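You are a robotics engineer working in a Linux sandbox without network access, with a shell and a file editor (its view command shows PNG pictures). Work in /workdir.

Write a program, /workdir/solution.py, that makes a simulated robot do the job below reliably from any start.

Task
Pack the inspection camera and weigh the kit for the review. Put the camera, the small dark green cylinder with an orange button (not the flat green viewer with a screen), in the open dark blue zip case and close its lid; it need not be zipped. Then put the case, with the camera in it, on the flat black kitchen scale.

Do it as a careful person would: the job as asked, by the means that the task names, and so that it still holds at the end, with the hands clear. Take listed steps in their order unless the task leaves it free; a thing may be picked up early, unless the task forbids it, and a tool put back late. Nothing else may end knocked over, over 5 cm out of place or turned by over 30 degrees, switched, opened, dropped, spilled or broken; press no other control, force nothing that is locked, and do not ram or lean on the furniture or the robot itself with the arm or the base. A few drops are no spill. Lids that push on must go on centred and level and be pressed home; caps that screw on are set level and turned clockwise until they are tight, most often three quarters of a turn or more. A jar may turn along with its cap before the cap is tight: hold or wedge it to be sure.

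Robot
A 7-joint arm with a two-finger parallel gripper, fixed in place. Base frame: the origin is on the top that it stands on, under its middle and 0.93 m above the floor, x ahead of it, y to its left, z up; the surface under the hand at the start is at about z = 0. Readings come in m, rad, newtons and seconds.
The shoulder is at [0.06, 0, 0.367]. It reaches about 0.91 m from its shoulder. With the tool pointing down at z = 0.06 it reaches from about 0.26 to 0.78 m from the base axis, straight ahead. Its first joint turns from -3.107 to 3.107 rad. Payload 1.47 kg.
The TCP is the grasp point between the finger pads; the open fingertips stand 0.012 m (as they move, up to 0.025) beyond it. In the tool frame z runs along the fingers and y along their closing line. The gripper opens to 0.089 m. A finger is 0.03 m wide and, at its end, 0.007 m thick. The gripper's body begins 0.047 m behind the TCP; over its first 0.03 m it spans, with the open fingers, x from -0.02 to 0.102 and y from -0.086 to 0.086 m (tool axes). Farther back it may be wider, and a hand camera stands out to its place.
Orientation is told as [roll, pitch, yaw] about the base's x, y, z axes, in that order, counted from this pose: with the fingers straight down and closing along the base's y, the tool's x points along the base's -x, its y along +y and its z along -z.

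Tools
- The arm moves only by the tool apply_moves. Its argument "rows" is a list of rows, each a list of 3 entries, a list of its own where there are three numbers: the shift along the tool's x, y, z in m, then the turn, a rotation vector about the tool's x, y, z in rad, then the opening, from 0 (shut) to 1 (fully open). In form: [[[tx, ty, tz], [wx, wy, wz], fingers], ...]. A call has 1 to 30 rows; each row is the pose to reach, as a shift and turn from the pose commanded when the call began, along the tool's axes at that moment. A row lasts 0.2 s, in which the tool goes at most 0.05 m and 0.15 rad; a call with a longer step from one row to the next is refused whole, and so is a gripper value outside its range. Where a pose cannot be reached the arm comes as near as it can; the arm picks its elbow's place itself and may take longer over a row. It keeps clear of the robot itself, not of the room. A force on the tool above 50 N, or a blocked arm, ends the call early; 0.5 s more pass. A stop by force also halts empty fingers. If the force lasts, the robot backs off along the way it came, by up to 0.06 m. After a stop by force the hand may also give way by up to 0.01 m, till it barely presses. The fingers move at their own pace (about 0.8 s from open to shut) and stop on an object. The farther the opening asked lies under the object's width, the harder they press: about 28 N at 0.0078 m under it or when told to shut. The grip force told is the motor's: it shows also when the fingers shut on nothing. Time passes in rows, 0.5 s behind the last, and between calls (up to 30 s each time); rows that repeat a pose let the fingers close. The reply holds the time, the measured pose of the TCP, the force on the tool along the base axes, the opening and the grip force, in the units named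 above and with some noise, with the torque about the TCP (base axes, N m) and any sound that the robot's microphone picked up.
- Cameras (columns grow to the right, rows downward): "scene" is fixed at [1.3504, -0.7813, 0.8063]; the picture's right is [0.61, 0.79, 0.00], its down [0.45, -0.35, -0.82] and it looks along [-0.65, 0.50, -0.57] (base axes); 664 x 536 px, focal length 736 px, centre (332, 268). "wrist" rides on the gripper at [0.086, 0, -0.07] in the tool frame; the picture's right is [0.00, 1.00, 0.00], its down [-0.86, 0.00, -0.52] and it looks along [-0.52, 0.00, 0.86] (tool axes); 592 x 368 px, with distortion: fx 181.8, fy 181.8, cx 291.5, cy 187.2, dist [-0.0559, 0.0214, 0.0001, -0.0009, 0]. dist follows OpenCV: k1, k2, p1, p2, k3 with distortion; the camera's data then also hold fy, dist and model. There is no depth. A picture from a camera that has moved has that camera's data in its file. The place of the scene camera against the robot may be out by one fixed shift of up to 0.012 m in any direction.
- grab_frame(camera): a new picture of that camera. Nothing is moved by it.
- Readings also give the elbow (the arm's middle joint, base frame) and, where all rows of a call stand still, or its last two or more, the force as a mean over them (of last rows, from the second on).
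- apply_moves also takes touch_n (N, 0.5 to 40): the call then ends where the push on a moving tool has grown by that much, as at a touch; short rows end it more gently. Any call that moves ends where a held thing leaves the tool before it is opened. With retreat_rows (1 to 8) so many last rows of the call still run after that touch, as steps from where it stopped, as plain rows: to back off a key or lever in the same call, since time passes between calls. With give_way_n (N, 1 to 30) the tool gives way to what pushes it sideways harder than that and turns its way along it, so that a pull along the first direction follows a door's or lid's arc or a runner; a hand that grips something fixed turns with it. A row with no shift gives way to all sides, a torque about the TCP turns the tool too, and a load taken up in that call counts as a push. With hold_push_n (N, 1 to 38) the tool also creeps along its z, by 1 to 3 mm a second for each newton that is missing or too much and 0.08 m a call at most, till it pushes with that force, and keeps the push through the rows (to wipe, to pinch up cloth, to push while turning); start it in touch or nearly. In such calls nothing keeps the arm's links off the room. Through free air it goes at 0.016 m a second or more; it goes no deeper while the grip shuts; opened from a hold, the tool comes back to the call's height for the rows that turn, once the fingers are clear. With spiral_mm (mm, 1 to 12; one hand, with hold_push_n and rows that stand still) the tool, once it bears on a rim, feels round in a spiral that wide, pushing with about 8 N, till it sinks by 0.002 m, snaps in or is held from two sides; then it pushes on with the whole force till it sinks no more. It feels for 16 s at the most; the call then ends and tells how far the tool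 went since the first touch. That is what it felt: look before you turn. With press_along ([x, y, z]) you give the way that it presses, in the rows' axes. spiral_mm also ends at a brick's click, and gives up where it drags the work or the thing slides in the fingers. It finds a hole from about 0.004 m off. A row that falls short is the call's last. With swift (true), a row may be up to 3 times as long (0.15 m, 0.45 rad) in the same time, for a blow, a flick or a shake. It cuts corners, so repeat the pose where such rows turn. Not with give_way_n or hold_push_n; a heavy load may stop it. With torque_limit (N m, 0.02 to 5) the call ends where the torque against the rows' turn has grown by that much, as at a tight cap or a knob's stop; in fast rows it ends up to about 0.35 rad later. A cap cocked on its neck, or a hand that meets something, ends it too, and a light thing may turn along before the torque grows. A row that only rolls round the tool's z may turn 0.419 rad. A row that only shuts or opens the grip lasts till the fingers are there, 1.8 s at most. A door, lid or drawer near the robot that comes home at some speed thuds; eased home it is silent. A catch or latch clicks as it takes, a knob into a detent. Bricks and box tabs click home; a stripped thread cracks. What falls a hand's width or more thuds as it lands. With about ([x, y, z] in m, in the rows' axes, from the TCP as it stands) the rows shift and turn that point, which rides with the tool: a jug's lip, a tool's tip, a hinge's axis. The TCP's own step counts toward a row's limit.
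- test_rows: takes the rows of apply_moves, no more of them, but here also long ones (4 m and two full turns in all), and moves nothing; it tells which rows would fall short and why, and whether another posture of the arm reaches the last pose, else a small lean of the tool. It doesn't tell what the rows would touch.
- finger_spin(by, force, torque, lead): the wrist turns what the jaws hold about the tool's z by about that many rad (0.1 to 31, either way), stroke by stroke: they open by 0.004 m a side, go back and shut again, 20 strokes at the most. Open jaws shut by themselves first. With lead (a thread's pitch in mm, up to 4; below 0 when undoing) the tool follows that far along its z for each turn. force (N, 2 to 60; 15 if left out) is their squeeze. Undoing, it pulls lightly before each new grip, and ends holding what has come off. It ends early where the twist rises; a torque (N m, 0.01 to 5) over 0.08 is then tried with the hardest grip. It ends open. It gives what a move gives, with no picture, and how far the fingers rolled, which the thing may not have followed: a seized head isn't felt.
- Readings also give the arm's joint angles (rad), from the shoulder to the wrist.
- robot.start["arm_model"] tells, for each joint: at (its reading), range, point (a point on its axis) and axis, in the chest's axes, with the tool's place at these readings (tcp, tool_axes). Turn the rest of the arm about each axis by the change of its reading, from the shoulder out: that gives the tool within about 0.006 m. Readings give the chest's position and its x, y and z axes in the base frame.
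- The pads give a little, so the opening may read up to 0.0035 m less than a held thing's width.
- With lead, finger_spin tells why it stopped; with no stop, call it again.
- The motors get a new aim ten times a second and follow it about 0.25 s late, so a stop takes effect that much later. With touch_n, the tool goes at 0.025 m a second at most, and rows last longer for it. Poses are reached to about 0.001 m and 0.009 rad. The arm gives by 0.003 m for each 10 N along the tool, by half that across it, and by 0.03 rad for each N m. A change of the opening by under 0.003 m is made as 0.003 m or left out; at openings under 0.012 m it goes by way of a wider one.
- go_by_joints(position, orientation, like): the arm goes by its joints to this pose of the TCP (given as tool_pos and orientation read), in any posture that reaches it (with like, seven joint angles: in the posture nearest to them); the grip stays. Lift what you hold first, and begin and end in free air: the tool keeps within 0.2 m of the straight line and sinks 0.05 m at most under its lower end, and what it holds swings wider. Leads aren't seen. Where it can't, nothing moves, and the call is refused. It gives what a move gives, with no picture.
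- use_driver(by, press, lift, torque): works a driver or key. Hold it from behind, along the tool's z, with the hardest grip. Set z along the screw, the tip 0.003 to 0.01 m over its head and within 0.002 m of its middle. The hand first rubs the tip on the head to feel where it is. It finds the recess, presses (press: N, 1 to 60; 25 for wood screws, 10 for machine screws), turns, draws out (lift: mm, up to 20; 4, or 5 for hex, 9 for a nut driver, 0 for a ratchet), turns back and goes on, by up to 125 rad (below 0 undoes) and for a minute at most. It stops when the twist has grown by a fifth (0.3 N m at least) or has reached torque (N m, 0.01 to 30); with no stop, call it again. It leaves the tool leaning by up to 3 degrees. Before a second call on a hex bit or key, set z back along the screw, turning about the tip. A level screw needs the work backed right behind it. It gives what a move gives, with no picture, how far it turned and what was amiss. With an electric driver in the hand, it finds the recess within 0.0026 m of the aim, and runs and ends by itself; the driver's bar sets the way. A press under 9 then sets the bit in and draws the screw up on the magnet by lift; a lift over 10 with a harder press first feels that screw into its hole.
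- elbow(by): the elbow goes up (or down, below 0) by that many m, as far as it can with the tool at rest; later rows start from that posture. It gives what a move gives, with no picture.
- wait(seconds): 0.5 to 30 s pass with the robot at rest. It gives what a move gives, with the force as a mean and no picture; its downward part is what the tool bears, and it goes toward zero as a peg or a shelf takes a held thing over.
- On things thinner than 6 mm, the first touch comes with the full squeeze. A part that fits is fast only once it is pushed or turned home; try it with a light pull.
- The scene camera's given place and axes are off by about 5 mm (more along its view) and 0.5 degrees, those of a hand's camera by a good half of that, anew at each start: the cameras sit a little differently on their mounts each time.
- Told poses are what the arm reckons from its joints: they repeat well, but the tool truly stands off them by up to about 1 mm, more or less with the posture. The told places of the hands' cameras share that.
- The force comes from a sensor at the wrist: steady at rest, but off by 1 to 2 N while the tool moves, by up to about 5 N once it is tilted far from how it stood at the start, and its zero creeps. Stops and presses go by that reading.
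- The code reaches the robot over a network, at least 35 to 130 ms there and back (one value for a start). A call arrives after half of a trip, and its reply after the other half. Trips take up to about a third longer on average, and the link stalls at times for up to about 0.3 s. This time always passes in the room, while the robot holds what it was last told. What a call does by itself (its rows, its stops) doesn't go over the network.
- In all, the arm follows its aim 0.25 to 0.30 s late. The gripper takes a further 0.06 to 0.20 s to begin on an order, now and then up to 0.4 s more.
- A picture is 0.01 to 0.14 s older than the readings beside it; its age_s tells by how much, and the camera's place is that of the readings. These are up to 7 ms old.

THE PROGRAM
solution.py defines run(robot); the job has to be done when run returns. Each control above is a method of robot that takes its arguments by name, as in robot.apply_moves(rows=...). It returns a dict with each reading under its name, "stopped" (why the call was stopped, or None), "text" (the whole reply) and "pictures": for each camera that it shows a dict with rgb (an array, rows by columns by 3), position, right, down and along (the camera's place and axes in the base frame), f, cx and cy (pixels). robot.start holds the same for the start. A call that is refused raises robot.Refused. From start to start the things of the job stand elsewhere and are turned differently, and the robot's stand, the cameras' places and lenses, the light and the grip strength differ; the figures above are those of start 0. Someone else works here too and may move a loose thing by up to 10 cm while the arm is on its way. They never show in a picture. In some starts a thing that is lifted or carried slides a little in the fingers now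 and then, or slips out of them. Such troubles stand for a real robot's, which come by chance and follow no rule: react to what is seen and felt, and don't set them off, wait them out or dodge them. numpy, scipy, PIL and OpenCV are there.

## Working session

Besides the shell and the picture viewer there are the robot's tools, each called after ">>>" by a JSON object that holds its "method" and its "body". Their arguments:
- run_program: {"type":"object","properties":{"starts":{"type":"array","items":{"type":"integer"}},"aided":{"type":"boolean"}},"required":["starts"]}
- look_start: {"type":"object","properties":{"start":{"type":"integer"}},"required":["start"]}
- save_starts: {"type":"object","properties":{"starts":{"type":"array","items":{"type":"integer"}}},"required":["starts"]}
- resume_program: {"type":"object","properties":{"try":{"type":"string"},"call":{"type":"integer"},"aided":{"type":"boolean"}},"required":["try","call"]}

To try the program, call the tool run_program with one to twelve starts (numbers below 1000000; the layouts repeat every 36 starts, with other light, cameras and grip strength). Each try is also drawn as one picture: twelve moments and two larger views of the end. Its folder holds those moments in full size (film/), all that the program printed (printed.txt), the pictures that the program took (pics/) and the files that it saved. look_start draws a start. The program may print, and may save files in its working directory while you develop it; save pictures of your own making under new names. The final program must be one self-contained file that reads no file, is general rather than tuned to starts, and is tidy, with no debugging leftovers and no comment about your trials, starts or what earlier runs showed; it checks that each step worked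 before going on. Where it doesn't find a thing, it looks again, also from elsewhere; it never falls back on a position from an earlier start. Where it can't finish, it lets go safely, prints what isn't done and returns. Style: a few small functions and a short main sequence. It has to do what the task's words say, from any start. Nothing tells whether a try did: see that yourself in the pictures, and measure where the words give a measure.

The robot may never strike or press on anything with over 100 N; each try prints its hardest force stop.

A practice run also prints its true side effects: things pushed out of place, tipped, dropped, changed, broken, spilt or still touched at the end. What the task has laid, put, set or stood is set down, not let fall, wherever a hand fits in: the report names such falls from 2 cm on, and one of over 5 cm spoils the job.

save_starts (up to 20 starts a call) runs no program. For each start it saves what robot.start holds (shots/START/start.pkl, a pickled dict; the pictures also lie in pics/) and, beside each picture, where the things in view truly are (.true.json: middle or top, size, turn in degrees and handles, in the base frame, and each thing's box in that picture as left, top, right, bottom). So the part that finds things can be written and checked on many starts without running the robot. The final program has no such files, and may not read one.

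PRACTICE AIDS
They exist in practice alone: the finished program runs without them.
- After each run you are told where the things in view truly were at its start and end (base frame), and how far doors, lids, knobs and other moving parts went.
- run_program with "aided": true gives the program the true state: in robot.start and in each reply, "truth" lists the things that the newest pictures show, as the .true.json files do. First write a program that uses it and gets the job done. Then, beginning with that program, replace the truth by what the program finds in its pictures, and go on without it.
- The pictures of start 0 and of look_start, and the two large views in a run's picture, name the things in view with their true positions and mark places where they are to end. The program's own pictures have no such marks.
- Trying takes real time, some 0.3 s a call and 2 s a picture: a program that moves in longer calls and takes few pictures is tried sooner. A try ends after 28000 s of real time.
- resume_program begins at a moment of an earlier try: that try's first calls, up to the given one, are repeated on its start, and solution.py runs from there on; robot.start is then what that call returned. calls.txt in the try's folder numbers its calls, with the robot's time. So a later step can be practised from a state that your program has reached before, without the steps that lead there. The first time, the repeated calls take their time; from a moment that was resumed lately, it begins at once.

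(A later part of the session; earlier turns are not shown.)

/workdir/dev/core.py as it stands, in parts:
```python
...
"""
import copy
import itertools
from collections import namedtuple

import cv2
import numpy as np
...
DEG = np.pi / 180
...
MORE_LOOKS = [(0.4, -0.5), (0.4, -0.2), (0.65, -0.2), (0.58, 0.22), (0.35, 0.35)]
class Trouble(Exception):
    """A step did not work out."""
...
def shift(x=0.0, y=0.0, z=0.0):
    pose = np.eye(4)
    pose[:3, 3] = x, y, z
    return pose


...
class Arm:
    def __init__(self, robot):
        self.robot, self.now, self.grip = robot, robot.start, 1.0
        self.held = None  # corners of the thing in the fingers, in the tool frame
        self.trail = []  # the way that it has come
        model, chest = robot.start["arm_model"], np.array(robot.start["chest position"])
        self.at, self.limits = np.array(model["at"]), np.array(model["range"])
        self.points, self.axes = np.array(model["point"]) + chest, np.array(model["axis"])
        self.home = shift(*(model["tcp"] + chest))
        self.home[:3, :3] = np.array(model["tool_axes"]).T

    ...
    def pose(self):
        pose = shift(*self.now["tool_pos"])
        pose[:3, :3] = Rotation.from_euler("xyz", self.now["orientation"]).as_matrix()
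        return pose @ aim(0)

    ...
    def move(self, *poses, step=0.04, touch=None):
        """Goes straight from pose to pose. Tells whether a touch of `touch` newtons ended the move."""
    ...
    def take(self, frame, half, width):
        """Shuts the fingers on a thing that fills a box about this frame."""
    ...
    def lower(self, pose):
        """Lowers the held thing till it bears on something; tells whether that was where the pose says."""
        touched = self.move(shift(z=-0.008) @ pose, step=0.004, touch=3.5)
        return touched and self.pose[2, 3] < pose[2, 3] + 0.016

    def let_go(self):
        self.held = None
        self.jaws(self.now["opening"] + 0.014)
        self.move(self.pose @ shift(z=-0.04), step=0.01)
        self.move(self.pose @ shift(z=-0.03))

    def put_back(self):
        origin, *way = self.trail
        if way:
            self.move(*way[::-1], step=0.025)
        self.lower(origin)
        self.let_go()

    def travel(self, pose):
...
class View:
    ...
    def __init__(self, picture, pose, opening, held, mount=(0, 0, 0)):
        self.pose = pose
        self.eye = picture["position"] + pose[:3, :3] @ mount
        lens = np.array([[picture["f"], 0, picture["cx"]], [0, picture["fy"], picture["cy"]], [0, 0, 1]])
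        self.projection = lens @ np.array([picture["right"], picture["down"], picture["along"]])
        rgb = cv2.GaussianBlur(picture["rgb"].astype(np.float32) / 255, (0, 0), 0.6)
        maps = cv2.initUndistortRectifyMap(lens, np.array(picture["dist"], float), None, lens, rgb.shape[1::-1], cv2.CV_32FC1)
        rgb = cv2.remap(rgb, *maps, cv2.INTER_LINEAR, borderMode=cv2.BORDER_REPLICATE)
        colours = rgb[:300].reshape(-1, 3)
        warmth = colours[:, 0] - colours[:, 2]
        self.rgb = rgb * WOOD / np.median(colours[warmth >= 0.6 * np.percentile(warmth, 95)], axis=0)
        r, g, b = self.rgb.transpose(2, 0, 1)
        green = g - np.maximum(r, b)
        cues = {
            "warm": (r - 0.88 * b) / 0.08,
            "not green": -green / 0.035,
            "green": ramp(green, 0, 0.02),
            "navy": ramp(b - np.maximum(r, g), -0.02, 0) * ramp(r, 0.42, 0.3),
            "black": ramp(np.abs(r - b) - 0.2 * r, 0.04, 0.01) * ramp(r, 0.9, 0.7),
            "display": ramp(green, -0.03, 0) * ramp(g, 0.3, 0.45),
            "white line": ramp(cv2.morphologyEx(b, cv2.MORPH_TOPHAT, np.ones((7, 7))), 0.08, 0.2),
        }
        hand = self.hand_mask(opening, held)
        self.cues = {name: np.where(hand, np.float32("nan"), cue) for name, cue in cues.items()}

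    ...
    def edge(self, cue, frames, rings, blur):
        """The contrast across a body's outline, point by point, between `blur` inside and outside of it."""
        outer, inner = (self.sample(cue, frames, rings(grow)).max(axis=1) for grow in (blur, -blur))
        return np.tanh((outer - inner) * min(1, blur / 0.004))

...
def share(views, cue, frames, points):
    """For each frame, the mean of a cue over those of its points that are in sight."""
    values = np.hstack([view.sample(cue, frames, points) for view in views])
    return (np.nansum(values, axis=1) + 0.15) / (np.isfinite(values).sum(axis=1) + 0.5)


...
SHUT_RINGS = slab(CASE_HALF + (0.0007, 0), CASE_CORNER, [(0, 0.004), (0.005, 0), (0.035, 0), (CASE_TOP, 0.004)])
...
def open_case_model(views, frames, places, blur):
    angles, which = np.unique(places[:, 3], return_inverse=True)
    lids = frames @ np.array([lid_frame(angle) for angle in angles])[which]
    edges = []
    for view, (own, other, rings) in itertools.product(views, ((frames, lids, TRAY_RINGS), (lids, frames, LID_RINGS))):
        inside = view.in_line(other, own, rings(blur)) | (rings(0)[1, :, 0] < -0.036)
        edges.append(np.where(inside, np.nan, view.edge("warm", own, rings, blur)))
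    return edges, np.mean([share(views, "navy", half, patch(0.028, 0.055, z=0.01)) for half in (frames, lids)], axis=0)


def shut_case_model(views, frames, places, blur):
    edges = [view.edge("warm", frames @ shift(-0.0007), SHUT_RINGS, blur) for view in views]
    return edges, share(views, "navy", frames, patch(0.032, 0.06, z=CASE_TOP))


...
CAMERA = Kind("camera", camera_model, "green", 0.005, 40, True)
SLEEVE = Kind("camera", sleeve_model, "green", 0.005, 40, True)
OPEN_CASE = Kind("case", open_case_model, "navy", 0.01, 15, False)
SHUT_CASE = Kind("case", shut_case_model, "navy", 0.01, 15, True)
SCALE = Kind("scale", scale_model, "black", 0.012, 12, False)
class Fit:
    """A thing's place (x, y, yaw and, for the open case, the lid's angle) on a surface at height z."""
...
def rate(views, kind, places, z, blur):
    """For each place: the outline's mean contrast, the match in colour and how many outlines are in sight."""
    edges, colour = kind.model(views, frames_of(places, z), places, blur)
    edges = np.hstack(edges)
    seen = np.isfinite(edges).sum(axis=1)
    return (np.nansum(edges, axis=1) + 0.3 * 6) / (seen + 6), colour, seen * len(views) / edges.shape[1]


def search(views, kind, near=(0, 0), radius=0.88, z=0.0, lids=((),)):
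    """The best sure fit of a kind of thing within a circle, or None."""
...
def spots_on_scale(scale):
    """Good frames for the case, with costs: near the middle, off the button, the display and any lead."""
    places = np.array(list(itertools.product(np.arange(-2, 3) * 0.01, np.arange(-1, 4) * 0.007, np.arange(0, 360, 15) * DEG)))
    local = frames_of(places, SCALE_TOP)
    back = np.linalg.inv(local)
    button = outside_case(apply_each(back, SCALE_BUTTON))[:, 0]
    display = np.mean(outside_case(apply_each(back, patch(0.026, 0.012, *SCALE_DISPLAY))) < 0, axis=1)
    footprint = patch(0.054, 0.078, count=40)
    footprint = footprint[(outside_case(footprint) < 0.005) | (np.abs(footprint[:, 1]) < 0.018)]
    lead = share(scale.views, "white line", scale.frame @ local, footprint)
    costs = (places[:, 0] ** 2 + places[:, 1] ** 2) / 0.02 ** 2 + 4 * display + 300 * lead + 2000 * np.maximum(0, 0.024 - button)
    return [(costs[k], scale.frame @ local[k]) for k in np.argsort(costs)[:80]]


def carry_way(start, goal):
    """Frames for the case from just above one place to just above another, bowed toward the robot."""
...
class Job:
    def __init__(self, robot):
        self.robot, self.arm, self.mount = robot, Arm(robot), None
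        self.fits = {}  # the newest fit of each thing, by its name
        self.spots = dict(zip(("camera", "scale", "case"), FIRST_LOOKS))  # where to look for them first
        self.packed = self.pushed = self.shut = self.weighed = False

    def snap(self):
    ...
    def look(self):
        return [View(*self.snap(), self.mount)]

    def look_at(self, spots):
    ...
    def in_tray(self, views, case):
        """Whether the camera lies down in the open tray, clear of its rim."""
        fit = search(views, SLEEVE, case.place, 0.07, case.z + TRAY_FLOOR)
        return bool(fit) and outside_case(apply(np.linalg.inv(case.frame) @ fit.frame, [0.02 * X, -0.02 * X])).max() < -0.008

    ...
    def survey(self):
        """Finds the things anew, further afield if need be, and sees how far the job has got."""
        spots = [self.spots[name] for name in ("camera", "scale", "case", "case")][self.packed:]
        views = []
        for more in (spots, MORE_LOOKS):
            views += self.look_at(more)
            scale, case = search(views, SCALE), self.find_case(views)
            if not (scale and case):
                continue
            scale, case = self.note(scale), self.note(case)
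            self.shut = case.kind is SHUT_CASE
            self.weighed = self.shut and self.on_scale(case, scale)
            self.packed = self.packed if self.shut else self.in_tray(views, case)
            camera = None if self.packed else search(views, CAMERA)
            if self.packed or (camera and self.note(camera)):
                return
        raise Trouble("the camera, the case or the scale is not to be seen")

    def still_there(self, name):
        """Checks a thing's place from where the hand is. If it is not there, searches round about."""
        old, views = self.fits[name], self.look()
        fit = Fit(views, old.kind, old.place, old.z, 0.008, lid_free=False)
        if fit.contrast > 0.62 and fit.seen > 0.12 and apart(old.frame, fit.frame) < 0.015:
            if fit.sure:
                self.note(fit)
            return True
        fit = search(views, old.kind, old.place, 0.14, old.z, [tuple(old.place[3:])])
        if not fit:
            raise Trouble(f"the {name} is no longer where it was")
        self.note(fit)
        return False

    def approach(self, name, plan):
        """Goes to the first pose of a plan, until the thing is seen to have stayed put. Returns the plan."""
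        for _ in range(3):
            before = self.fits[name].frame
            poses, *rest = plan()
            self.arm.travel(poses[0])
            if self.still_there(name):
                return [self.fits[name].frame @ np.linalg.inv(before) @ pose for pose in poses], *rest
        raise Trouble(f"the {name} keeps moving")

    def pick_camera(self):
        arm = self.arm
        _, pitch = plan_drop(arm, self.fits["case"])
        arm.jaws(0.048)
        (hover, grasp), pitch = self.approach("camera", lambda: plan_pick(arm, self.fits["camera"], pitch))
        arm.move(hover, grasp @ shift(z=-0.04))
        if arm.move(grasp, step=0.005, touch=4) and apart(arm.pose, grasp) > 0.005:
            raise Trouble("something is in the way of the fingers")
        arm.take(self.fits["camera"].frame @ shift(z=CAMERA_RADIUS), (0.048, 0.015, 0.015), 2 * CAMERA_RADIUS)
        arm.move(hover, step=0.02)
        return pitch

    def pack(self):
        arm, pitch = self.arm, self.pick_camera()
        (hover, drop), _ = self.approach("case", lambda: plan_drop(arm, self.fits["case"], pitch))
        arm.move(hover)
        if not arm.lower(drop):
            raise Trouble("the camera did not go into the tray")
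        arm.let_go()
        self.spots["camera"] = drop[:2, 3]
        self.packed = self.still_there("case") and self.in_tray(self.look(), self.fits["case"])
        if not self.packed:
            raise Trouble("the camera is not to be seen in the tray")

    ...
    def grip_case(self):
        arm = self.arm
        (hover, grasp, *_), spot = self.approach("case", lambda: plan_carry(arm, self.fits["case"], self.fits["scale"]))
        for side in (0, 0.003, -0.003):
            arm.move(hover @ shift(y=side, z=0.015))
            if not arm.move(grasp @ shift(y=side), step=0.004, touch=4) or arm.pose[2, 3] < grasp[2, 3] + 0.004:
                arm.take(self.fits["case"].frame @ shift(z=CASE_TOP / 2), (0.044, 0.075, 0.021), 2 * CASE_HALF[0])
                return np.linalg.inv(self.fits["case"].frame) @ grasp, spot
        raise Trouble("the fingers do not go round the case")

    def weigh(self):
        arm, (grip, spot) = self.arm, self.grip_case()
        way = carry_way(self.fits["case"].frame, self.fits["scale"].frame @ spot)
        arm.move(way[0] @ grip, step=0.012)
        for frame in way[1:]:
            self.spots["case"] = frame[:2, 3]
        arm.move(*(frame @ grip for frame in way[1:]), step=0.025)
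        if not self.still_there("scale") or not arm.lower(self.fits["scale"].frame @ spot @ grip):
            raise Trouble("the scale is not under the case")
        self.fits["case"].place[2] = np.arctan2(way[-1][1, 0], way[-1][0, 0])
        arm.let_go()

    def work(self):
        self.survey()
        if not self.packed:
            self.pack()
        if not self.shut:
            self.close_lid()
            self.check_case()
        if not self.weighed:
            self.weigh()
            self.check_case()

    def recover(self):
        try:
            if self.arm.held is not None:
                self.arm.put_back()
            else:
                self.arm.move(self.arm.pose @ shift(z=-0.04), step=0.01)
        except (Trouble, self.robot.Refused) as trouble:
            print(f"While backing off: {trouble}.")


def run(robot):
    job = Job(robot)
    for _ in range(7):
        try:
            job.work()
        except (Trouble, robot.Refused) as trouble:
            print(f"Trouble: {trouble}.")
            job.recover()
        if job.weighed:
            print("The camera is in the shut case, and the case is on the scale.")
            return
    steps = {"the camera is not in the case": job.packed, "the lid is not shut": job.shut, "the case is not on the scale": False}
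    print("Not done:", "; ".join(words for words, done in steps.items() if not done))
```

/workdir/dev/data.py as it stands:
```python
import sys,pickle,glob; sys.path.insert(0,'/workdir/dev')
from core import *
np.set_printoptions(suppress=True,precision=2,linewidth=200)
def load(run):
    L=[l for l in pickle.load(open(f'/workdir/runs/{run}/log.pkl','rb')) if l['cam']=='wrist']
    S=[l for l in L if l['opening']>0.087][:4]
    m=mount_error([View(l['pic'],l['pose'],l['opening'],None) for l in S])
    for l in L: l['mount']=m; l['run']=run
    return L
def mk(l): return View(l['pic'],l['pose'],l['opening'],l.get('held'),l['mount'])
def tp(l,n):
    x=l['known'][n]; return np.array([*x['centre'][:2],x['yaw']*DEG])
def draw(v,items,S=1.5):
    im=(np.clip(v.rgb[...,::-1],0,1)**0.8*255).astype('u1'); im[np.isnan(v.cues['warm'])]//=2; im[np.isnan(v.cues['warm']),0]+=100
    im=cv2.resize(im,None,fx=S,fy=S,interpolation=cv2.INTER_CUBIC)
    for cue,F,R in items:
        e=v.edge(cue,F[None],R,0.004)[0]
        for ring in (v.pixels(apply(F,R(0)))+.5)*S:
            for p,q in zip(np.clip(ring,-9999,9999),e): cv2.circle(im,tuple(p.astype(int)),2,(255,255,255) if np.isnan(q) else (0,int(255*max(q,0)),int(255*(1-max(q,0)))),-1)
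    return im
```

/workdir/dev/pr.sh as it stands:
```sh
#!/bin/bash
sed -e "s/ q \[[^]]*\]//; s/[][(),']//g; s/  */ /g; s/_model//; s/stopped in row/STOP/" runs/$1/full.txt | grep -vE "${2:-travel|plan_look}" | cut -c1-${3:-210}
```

```bash
cd /workdir/dev; cat > t8.py <<'E'
from data import *
import core
L=load('008_start42')
for i,l in enumerate(L): print(i,l['tag'],end=' | ')
print()
def recue(v,name,f):
    r,g,b=v.rgb.transpose(2,0,1); v.cues[name]=np.where(np.isnan(v.cues['green']),np.float32('nan'),f(r,g,b)).astype('f4')
for ks,z in (((22,23),0.018),((18,19),0.0)):
  for nm,f in (('warm',lambda r,g,b:(r-0.88*b)/0.08),('a',lambda r,g,b:(r-b)/0.05),('b',lambda r,g,b:(r-0.95*b)/0.04),('c',lambda r,g,b:(r-0.95*b)/(0.02+0.1*b)),('d',lambda r,g,b:(r-0.88*b)/(0.02+0.1*b))):
    vs=[mk(L[k]) for k in ks]
    for v in vs: recue(v,'warm',f)
    t=tp(L[ks[0]],'zip case')
    fit=Fit(vs,SHUT_CASE,t,z,0.004); o=search(vs,OPEN_CASE,t,0.1,lids=[(2.0,)]); o0=Fit(vs,SHUT_CASE,t,0.018-z,0.008)
    print(ks,nm,(fit.place-t)*[1000,1000,57],round(fit.contrast,2),round(fit.colour,2),'otherz',round(o0.contrast,2),'open',o and (round(o.contrast,2),round(o.colour,2),o.place[3]/DEG))
vs=[mk(L[k]) for k in (18,19)]
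s=search(vs,SCALE,tp(L[19],'kitchen scale'),0.1)
for c,f in spots_on_scale(s)[:12]:
    g=np.linalg.inv(s.frame)@f; print(round(c,2),g[:2,3]*1000,round(np.degrees(np.arctan2(g[1,0],g[0,0]))))
E
python3 t8.py; cd ..; bash dev/pr.sh 008_start42 | grep -E "PLAN|FIT|NOTE|SEARCH" | cut -c1-200
```

```text
0 survey/look_at | 1 survey/look_at | 2 survey/look_at | 3 survey/look_at | 4 pack/pick_camera/approach/still_there | 5 survey/look_at | 6 survey/look_at | 7 survey/look_at | 8 survey/look_at | 9 pack/pick_camera/approach/still_there | 10 pack/approach/still_there | 11 pack/still_there | 12 pack | 13 survey/look_at | 14 survey/look_at | 15 survey/look_at | 16 survey/look_at | 17 close_lid/approach/still_there | 18 check_case/look_at | 19 check_case/look_at | 20 weigh/grip_case/approach/still_there | 21 weigh/still_there | 22 check_case/look_at | 23 check_case/look_at | 
(22, 23) warm [-0.5  -1.25 -0.43] 0.66 0.95 otherz 0.47 open (np.float64(0.73), np.float64(0.75), np.float64(156.35481081187223))
(22, 23) a [-0.75 -1.25 -0.21] 0.82 0.95 otherz 0.5 open (np.float64(0.76), np.float64(0.74), np.float64(156.22052382863856))
(22, 23) b [-0.5  -1.25 -0.43] 0.81 0.95 otherz 0.55 open (np.float64(0.81), np.float64(0.75), np.float64(155.5490889124696))
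(22, 23) c [-0.5  -1.25 -0.43] 0.8 0.95 otherz 0.51 open (np.float64(0.72), np.float64(0.74), np.float64(159.17483745978183))
(22, 23) d [-0.5  -1.25 -0.43] 0.77 0.95 otherz 0.53 open (np.float64(0.72), np.float64(0.74), np.float64(158.63768952684666))
(18, 19) warm [ 2.    2.25 -1.07] 0.92 0.95 otherz 0.79 open None
(18, 19) a [ 1.5   2.   -0.64] 0.93 0.95 otherz 0.82 open None
(18, 19) b [ 1.5   2.25 -0.43] 0.93 0.95 otherz 0.87 open (np.float64(0.75), np.float64(0.7), np.float64(80.8855262344842))
(18, 19) c [ 1.25  2.   -0.43] 0.93 0.95 otherz 0.77 open None
(18, 19) d [ 1.25  2.   -0.43] 0.93 0.95 otherz 0.77 open None
0.58 [-10.   0.] 90
0.58 [-10.   0.] -90
0.62 [-10.   7.] -75
0.62 [-10.   7.] 105
0.64 [-10.   0.] -75
0.64 [-10.   0.] 105
0.7 [-10.   7.] -90
0.7 [-10.   7.] 90
0.77 [0. 0.] -75
0.77 [0. 0.] 105
0.77 [0. 0.] 90
0.77 [0. 0.] -90
 SEARCH scale scale 0.6464 -0.3445 129.5 z0.0 c=0.88 col=0.89 seen=2.81 | next scale 0.7068 -0.0171 40.4 z0.0 c=0.65 col=0.64 seen=2.83 1.4s
 SEARCH open_case open_case 0.6681 -0.0305 219.8 115.4 z0.0 c=0.97 col=0.99 seen=1.98 | next open_case 0.7153 -0.0361 308.5 133.1 z0.0 c=0.62 col=0.92 seen=1.85 4.9s
 NOTE scale 0.6464 -0.3445 129.5 z0.0 c=0.88 col=0.89 seen=2.81
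 NOTE open_case 0.6681 -0.0305 219.8 115.4 z0.0 c=0.97 col=0.99 seen=1.98
 SEARCH sleeve None | next 0.0s
 SEARCH camera camera 0.3553 0.0978 -36.5 z0.0 c=0.90 col=1.00 seen=1.00 | next camera 0.3066 0.0123 130.9 z0.0 c=0.56 col=0.39 seen=1.00 0.5s
 NOTE camera 0.3553 0.0978 -36.5 z0.0 c=0.90 col=1.00 seen=1.00
 PLAN plan_drop cost 0.00 best 0.00 tilt 0 0
 PLAN plan_pick cost -0.00 best -0.00 tilt 0 0
 FIT camera 0.3513 0.0988 -37.1 z0.0 c=0.83 col=1.00 seen=1.00
 NOTE camera 0.3513 0.0988 -37.1 z0.0 c=0.83 col=1.00 seen=1.00
 SEARCH scale scale 0.6479 -0.3447 128.8 z0.0 c=0.91 col=0.86 seen=3.40 | next scale 0.7018 0.0035 137.3 z0.0 c=0.65 col=0.64 seen=3.21 1.9s
 SEARCH open_case open_case 0.6703 -0.0305 220.5 113.8 z0.0 c=0.96 col=0.99 seen=2.06 | next open_case 0.752 0.0675 61.2 82. z0.0 c=0.70 col=0.86 seen=0.72 6.2s
 NOTE scale 0.6479 -0.3447 128.8 z0.0 c=0.91 col=0.86 seen=3.40
 NOTE open_case 0.6703 -0.0305 220.5 113.8 z0.0 c=0.96 col=0.99 seen=2.06
 SEARCH sleeve None | next 0.0s
 SEARCH camera camera 0.3806 0.1875 138.8 z0.0 c=0.85 col=1.00 seen=3.00 | next camera 0.308 0.0113 133.4 z0.0 c=0.59 col=0.62 seen=1.00 0.5s
 NOTE camera 0.3806 0.1875 -41.2 z0.0 c=0.85 col=1.00 seen=3.00
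 PLAN plan_drop cost 0.00 best 0.00 tilt 0 0
 PLAN plan_pick cost -0.00 best -0.00 tilt 0 0
 FIT camera 0.3754 0.1883 -41.2 z0.0 c=0.85 col=1.00 seen=1.00
 NOTE camera 0.3754 0.1883 -41.2 z0.0 c=0.85 col=1.00 seen=1.00
 PLAN plan_drop cost 0.00 best 0.00 tilt 0 0
 FIT open_case 0.6661 -0.0272 220.1 113.8 z0.0 c=0.89 col=0.97 seen=0.38
 FIT open_case 0.6671 -0.0277 220.5 113.8 z0.0 c=0.91 col=0.86 seen=0.46
 NOTE open_case 0.6671 -0.0277 220.5 113.8 z0.0 c=0.91 col=0.86 seen=0.46
 SEARCH sleeve None | next sleeve 0.668 -0.0333 129.9 z0.005 c=0.68 col=1.00 seen=1.00 0.1s
 SEARCH scale scale 0.647 -0.3456 128.6 z0.0 c=0.90 col=0.74 seen=3.73 | next scale 0.7048 0.0011 312.3 z0.0 c=0.62 col=0.65 seen=2.90 2.1s
 SEARCH open_case open_case 0.6686 -0.0309 220.1 115.4 z0.0 c=0.97 col=0.89 seen=2.01 | next open_case 0.6763 0.0163 124.5 119.6 z0.0 c=0.59 col=0.89 seen=1.92 4.9s
 NOTE scale 0.647 -0.3456 128.6 z0.0 c=0.90 col=0.74 seen=3.73
 NOTE open_case 0.6686 -0.0309 220.1 115.4 z0.0 c=0.97 col=0.89 seen=2.01
 SEARCH sleeve sleeve 0.6659 -0.0314 131.1 z0.005 c=0.69 col=1.00 seen=3.00 | next 0.2s
 PLAN plan_push cost 1.78 best 1.78 tilt 0 0.0888
 FIT open_case 0.6671 -0.0279 220.1 115.4 z0.0 c=0.93 col=0.87 seen=0.67
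 NOTE open_case 0.6671 -0.0279 220.1 115.4 z0.0 c=0.93 col=0.87 seen=0.67
 SEARCH open_case open_case 0.6704 -0.0276 39.4 2.9 z0.0 c=0.92 col=0.98 seen=0.56 | next 3.5s
 SEARCH shut_case shut_case 0.6702 -0.0281 38.9 z0 c=0.92 col=0.98 seen=1.08 | next shut_case 0.6485 -0.002 39.5 z0 c=0.60 col=0.79 seen=1.08 0.2s
 SEARCH shut_case shut_case 0.6737 -0.0297 39.7 z0.018 c=0.81 col=0.87 seen=1.00 | next shut_case 0.6527 -0.0051 39.8 z0.018 c=0.58 col=0.75 seen=1.02 0.2s
 SEARCH scale scale 0.6474 -0.3441 128.9 z0.0 c=0.85 col=0.89 seen=1.54 | next 0.2s
 NOTE shut_case 0.6702 -0.0281 218.9 z0 c=0.92 col=0.98 seen=1.08
 NOTE scale 0.6474 -0.3441 128.9 z0.0 c=0.85 col=0.89 seen=1.54
 PLAN plan_carry cost 0.57 best 0.57 tilt 0 -0.01 0.0 90
 FIT shut_case 0.665 -0.0281 219.4 z0 c=0.91 col=0.95 seen=1.00
 NOTE shut_case 0.665 -0.0281 219.4 z0 c=0.91 col=0.95 seen=1.00
 FIT scale 0.6484 -0.3431 129.1 z0.0 c=0.80 col=0.72 seen=0.31
 SEARCH open_case open_case 0.6593 -0.3508 39.5 29.4 z0.0 c=0.72 col=0.97 seen=0.88 | next open_case 0.6857 -0.3138 38.8 71.1 z0.0 c=0.75 col=0.74 seen=0.99 3.0s
 SEARCH shut_case None | next shut_case 0.6691 -0.3538 38.8 z0 c=0.47 col=0.96 seen=2.00 0.2s
 SEARCH shut_case None | next shut_case 0.6566 -0.3553 38.7 z0.018 c=0.66 col=0.95 seen=2.00 0.2s
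 SEARCH scale scale 0.6483 -0.3439 128.6 z0.0 c=0.81 col=0.79 seen=2.00 | next 0.3s
```

```bash
cd /workdir/dev; cp core.py core_v1.py; python3 - <<'E'
s=open('core.py').read()
def rep(a,b,n=1):
    global s
    assert s.count(a)==n,(a,s.count(a)); s=s.replace(a,b)
rep('''import copy
import itertools
from collections import namedtuple
''','''import copy
import itertools
from collections import namedtuple
from contextlib import suppress
''')
rep('''        self.held = None  # corners of the thing in the fingers, in the tool frame
        self.trail = []  # the way that it has come
''','''        self.held = None  # corners of the thing in the fingers, in the tool frame
        self.width, self.trail = 0.0, []  # its width, and the way that it has come
''')
rep('''    def put_back(self):
        origin, *way = self.trail
        if way:
            self.move(*way[::-1], step=0.025)
        self.lower(origin)
        self.let_go()
''','''    def back_off(self):
        """Puts a held thing back where it came from, or else down where it is, and draws the hand back."""
        with suppress(Trouble, self.robot.Refused):
            if self.held is not None and self.trail[1:]:
                self.move(*self.trail[:0:-1], step=0.025)
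        with suppress(Trouble, self.robot.Refused):
            if self.held is not None:
                self.lower(shift(z=self.trail[0][2, 3] - self.pose[2, 3]) @ self.pose)
        with suppress(Trouble, self.robot.Refused):
            self.let_go()
''')
rep('''            "not green": -green / 0.035,
''','''            "not navy": (r - 0.95 * b) / (0.02 + 0.1 * b),
            "not green": -green / 0.025,
''')
rep('view.edge("warm", own, rings, blur)','view.edge("not navy", own, rings, blur)')
rep('view.edge("warm", frames @ shift(-0.0007), SHUT_RINGS, blur)','view.edge("not navy", frames @ shift(-0.0007), SHUT_RINGS, blur)')
rep('''    lead = share(scale.views, "white line", scale.frame @ local, footprint)
''','''    lead = np.maximum(0, share(scale.views, "white line", scale.frame @ local, footprint) - 0.003)
''')
rep('''        self.packed = self.pushed = self.shut = self.weighed = False
''','''        self.in_hand = None  # the name of the thing that was last taken up
        self.packed = self.pushed = self.shut = self.weighed = False
''')
rep('''        spots = [self.spots[name] for name in ("camera", "scale", "case", "case")][self.packed:]
        views = []
        for more in (spots, MORE_LOOKS):
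            views += self.look_at(more)
''','''        names = ("scale", "case", "case") if self.packed else ("camera", "scale", "case", "case")
        views = []
        for spots in ([self.spots[name] for name in names], MORE_LOOKS):
            views += self.look_at(spots)
''')
rep('''            self.packed = self.packed if self.shut else self.in_tray(views, case)
            camera''','''            if self.shut:
                return
            self.packed = self.pushed = self.pushed and self.packed
            self.packed = self.in_tray(views, case)
            camera''')
rep('''            self.packed = self.pushed = self.pushed and self.packed
            self.packed = self.in_tray(views, case)
''','''            self.packed = self.in_tray(views, case)
            self.pushed = self.pushed and self.packed
''')
rep('''    def still_there(self, name):
        """Checks a thing's place from where the hand is. If it is not there, searches round about."""
        old, views = self.fits[name], self.look()
        fit = Fit(views, old.kind, old.place, old.z, 0.008, lid_free=False)
''','''    def still_there(self, name, views):
        """Checks a thing's place in new pictures. If it is not there, searches round about."""
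        old = self.fits[name]
        fit = Fit(views, old.kind, old.place, old.z, 0.008, lid_free=False)
''')
rep('''            if self.still_there(name):
                return [''','''            if self.still_there(name, self.look()):
                return [''')
rep('''        arm.take(self.fits["camera"].frame''','''        self.in_hand = "camera"
        arm.take(self.fits["camera"].frame''')
rep('''        arm.let_go()
        self.spots["camera"] = drop[:2, 3]
        self.packed = self.still_there("case") and self.in_tray(self.look(), self.fits["case"])
''','''        arm.let_go()
        views = self.look()
        self.packed = self.still_there("case", views) and self.in_tray(views, self.fits["case"])
''')
rep('''                arm.take(self.fits["case"].frame''','''                self.in_hand = "case"
                arm.take(self.fits["case"].frame''')
a=s.index('    def weigh(self):'); b=s.index('    def work(self):')
s=s[:a]+'''    def weigh(self):
        arm, (grip, spot) = self.arm, self.grip_case()
        case, scale = self.fits["case"], self.fits["scale"]
        way = carry_way(case.frame, scale.frame @ spot)
        arm.move(way[0] @ grip, step=0.012)
        arm.move(*(frame @ grip for frame in way[1:]), step=0.025)
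        views = self.look()
        hidden = rate(views, SCALE, scale.place[None], 0, 0.004)[2][0] < 0.2
        if not (hidden or self.still_there("scale", views)) or not arm.lower(self.fits["scale"].frame @ spot @ grip):
            raise Trouble("the scale is not under the case")
        arm.let_go()
        self.spots["case"] = way[-1][:2, 3]

'''+s[b:]
a=s.index('    def recover(self):'); b=s.index('def run(robot):')
s=s[:a]+'''    def recover(self):
        self.arm.back_off()
        if self.in_hand:
            self.spots[self.in_hand], self.in_hand = self.arm.pose[:2, 3], None


'''+s[b:]
open('core.py','w').write(s)
E
grep -n "in_hand" core.py; cat > mk.sh <<'E'
#!/bin/bash
cd /workdir; cat dev/core.py dev/wrap.py > solution.py; python3 -c "import ast;ast.parse(open('solution.py').read())"
E
bash mk.sh; cat > t9.py <<'E'
from data import *
for run in ('008_start42','008_start46'):
    L=load(run)
    for ks in ((0,1,2,3),(12,),(13,14,15,16)):
        if max(ks)>=len(L): continue
        vs=[mk(L[k]) for k in ks]; l=L[ks[-1]]
        c=search(vs,OPEN_CASE,lids=[(2.0,)]); 
        for kind,z in ((CAMERA,0),(SLEEVE,0.005)):
            f=search(vs,kind,z=z); print(run,ks,l['tag'],c and round(c.contrast,2),kind.model.__name__,f and (f.place.round(3),round(f.contrast,2),round(f.colour,2)),l['known']['inspection camera']['centre'])
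E
python3 t9.py
```

```text
637:        self.in_hand = None  # the name of the thing that was last taken up
734:        self.in_hand = "camera"
777:                self.in_hand = "case"
808:        if self.in_hand:
809:            self.spots[self.in_hand], self.in_hand = self.arm.pose[:2, 3], None
008_start42 (0, 1, 2, 3) survey/look_at 0.97 camera_model (array([ 0.35,  0.1 , -0.64]), np.float64(0.91), np.float64(1.0)) [0.36, 0.093, 0.013]
008_start42 (0, 1, 2, 3) survey/look_at 0.97 sleeve_model (array([0.36, 0.1 , 2.51]), np.float64(0.83), np.float64(1.0)) [0.36, 0.093, 0.013]
008_start42 (12,) pack 0.91 camera_model None [0.661, -0.026, 0.016]
008_start42 (12,) pack 0.91 sleeve_model (array([ 0.67, -0.03,  2.27]), np.float64(0.75), np.float64(1.0)) [0.661, -0.026, 0.016]
008_start42 (13, 14, 15, 16) survey/look_at 0.97 camera_model None [0.661, -0.026, 0.016]
008_start42 (13, 14, 15, 16) survey/look_at 0.97 sleeve_model (array([ 0.67, -0.03,  2.29]), np.float64(0.77), np.float64(1.0)) [0.661, -0.026, 0.016]
008_start46 (0, 1, 2, 3) survey/look_at 0.96 camera_model (array([0.39, 0.06, 2.5 ]), np.float64(0.89), np.float64(1.0)) [0.395, 0.058, 0.013]
008_start46 (0, 1, 2, 3) survey/look_at 0.96 sleeve_model (array([0.39, 0.06, 2.51]), np.float64(0.79), np.float64(1.0)) [0.395, 0.058, 0.013]
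008_start46 (12,) pack 0.92 camera_model None [0.694, -0.061, 0.016]
008_start46 (12,) pack 0.92 sleeve_model (array([ 0.7 , -0.07,  2.3 ]), np.float64(0.75), np.float64(1.0)) [0.694, -0.061, 0.016]
008_start46 (13, 14, 15, 16) weigh/grip_case/approach/still_there None camera_model None [0.691, -0.065, 0.016]
008_start46 (13, 14, 15, 16) weigh/grip_case/approach/still_there None sleeve_model (array([ 0.35, -0.04,  1.54]), np.float64(0.71), np.float64(0.78)) [0.691, -0.065, 0.016]
```

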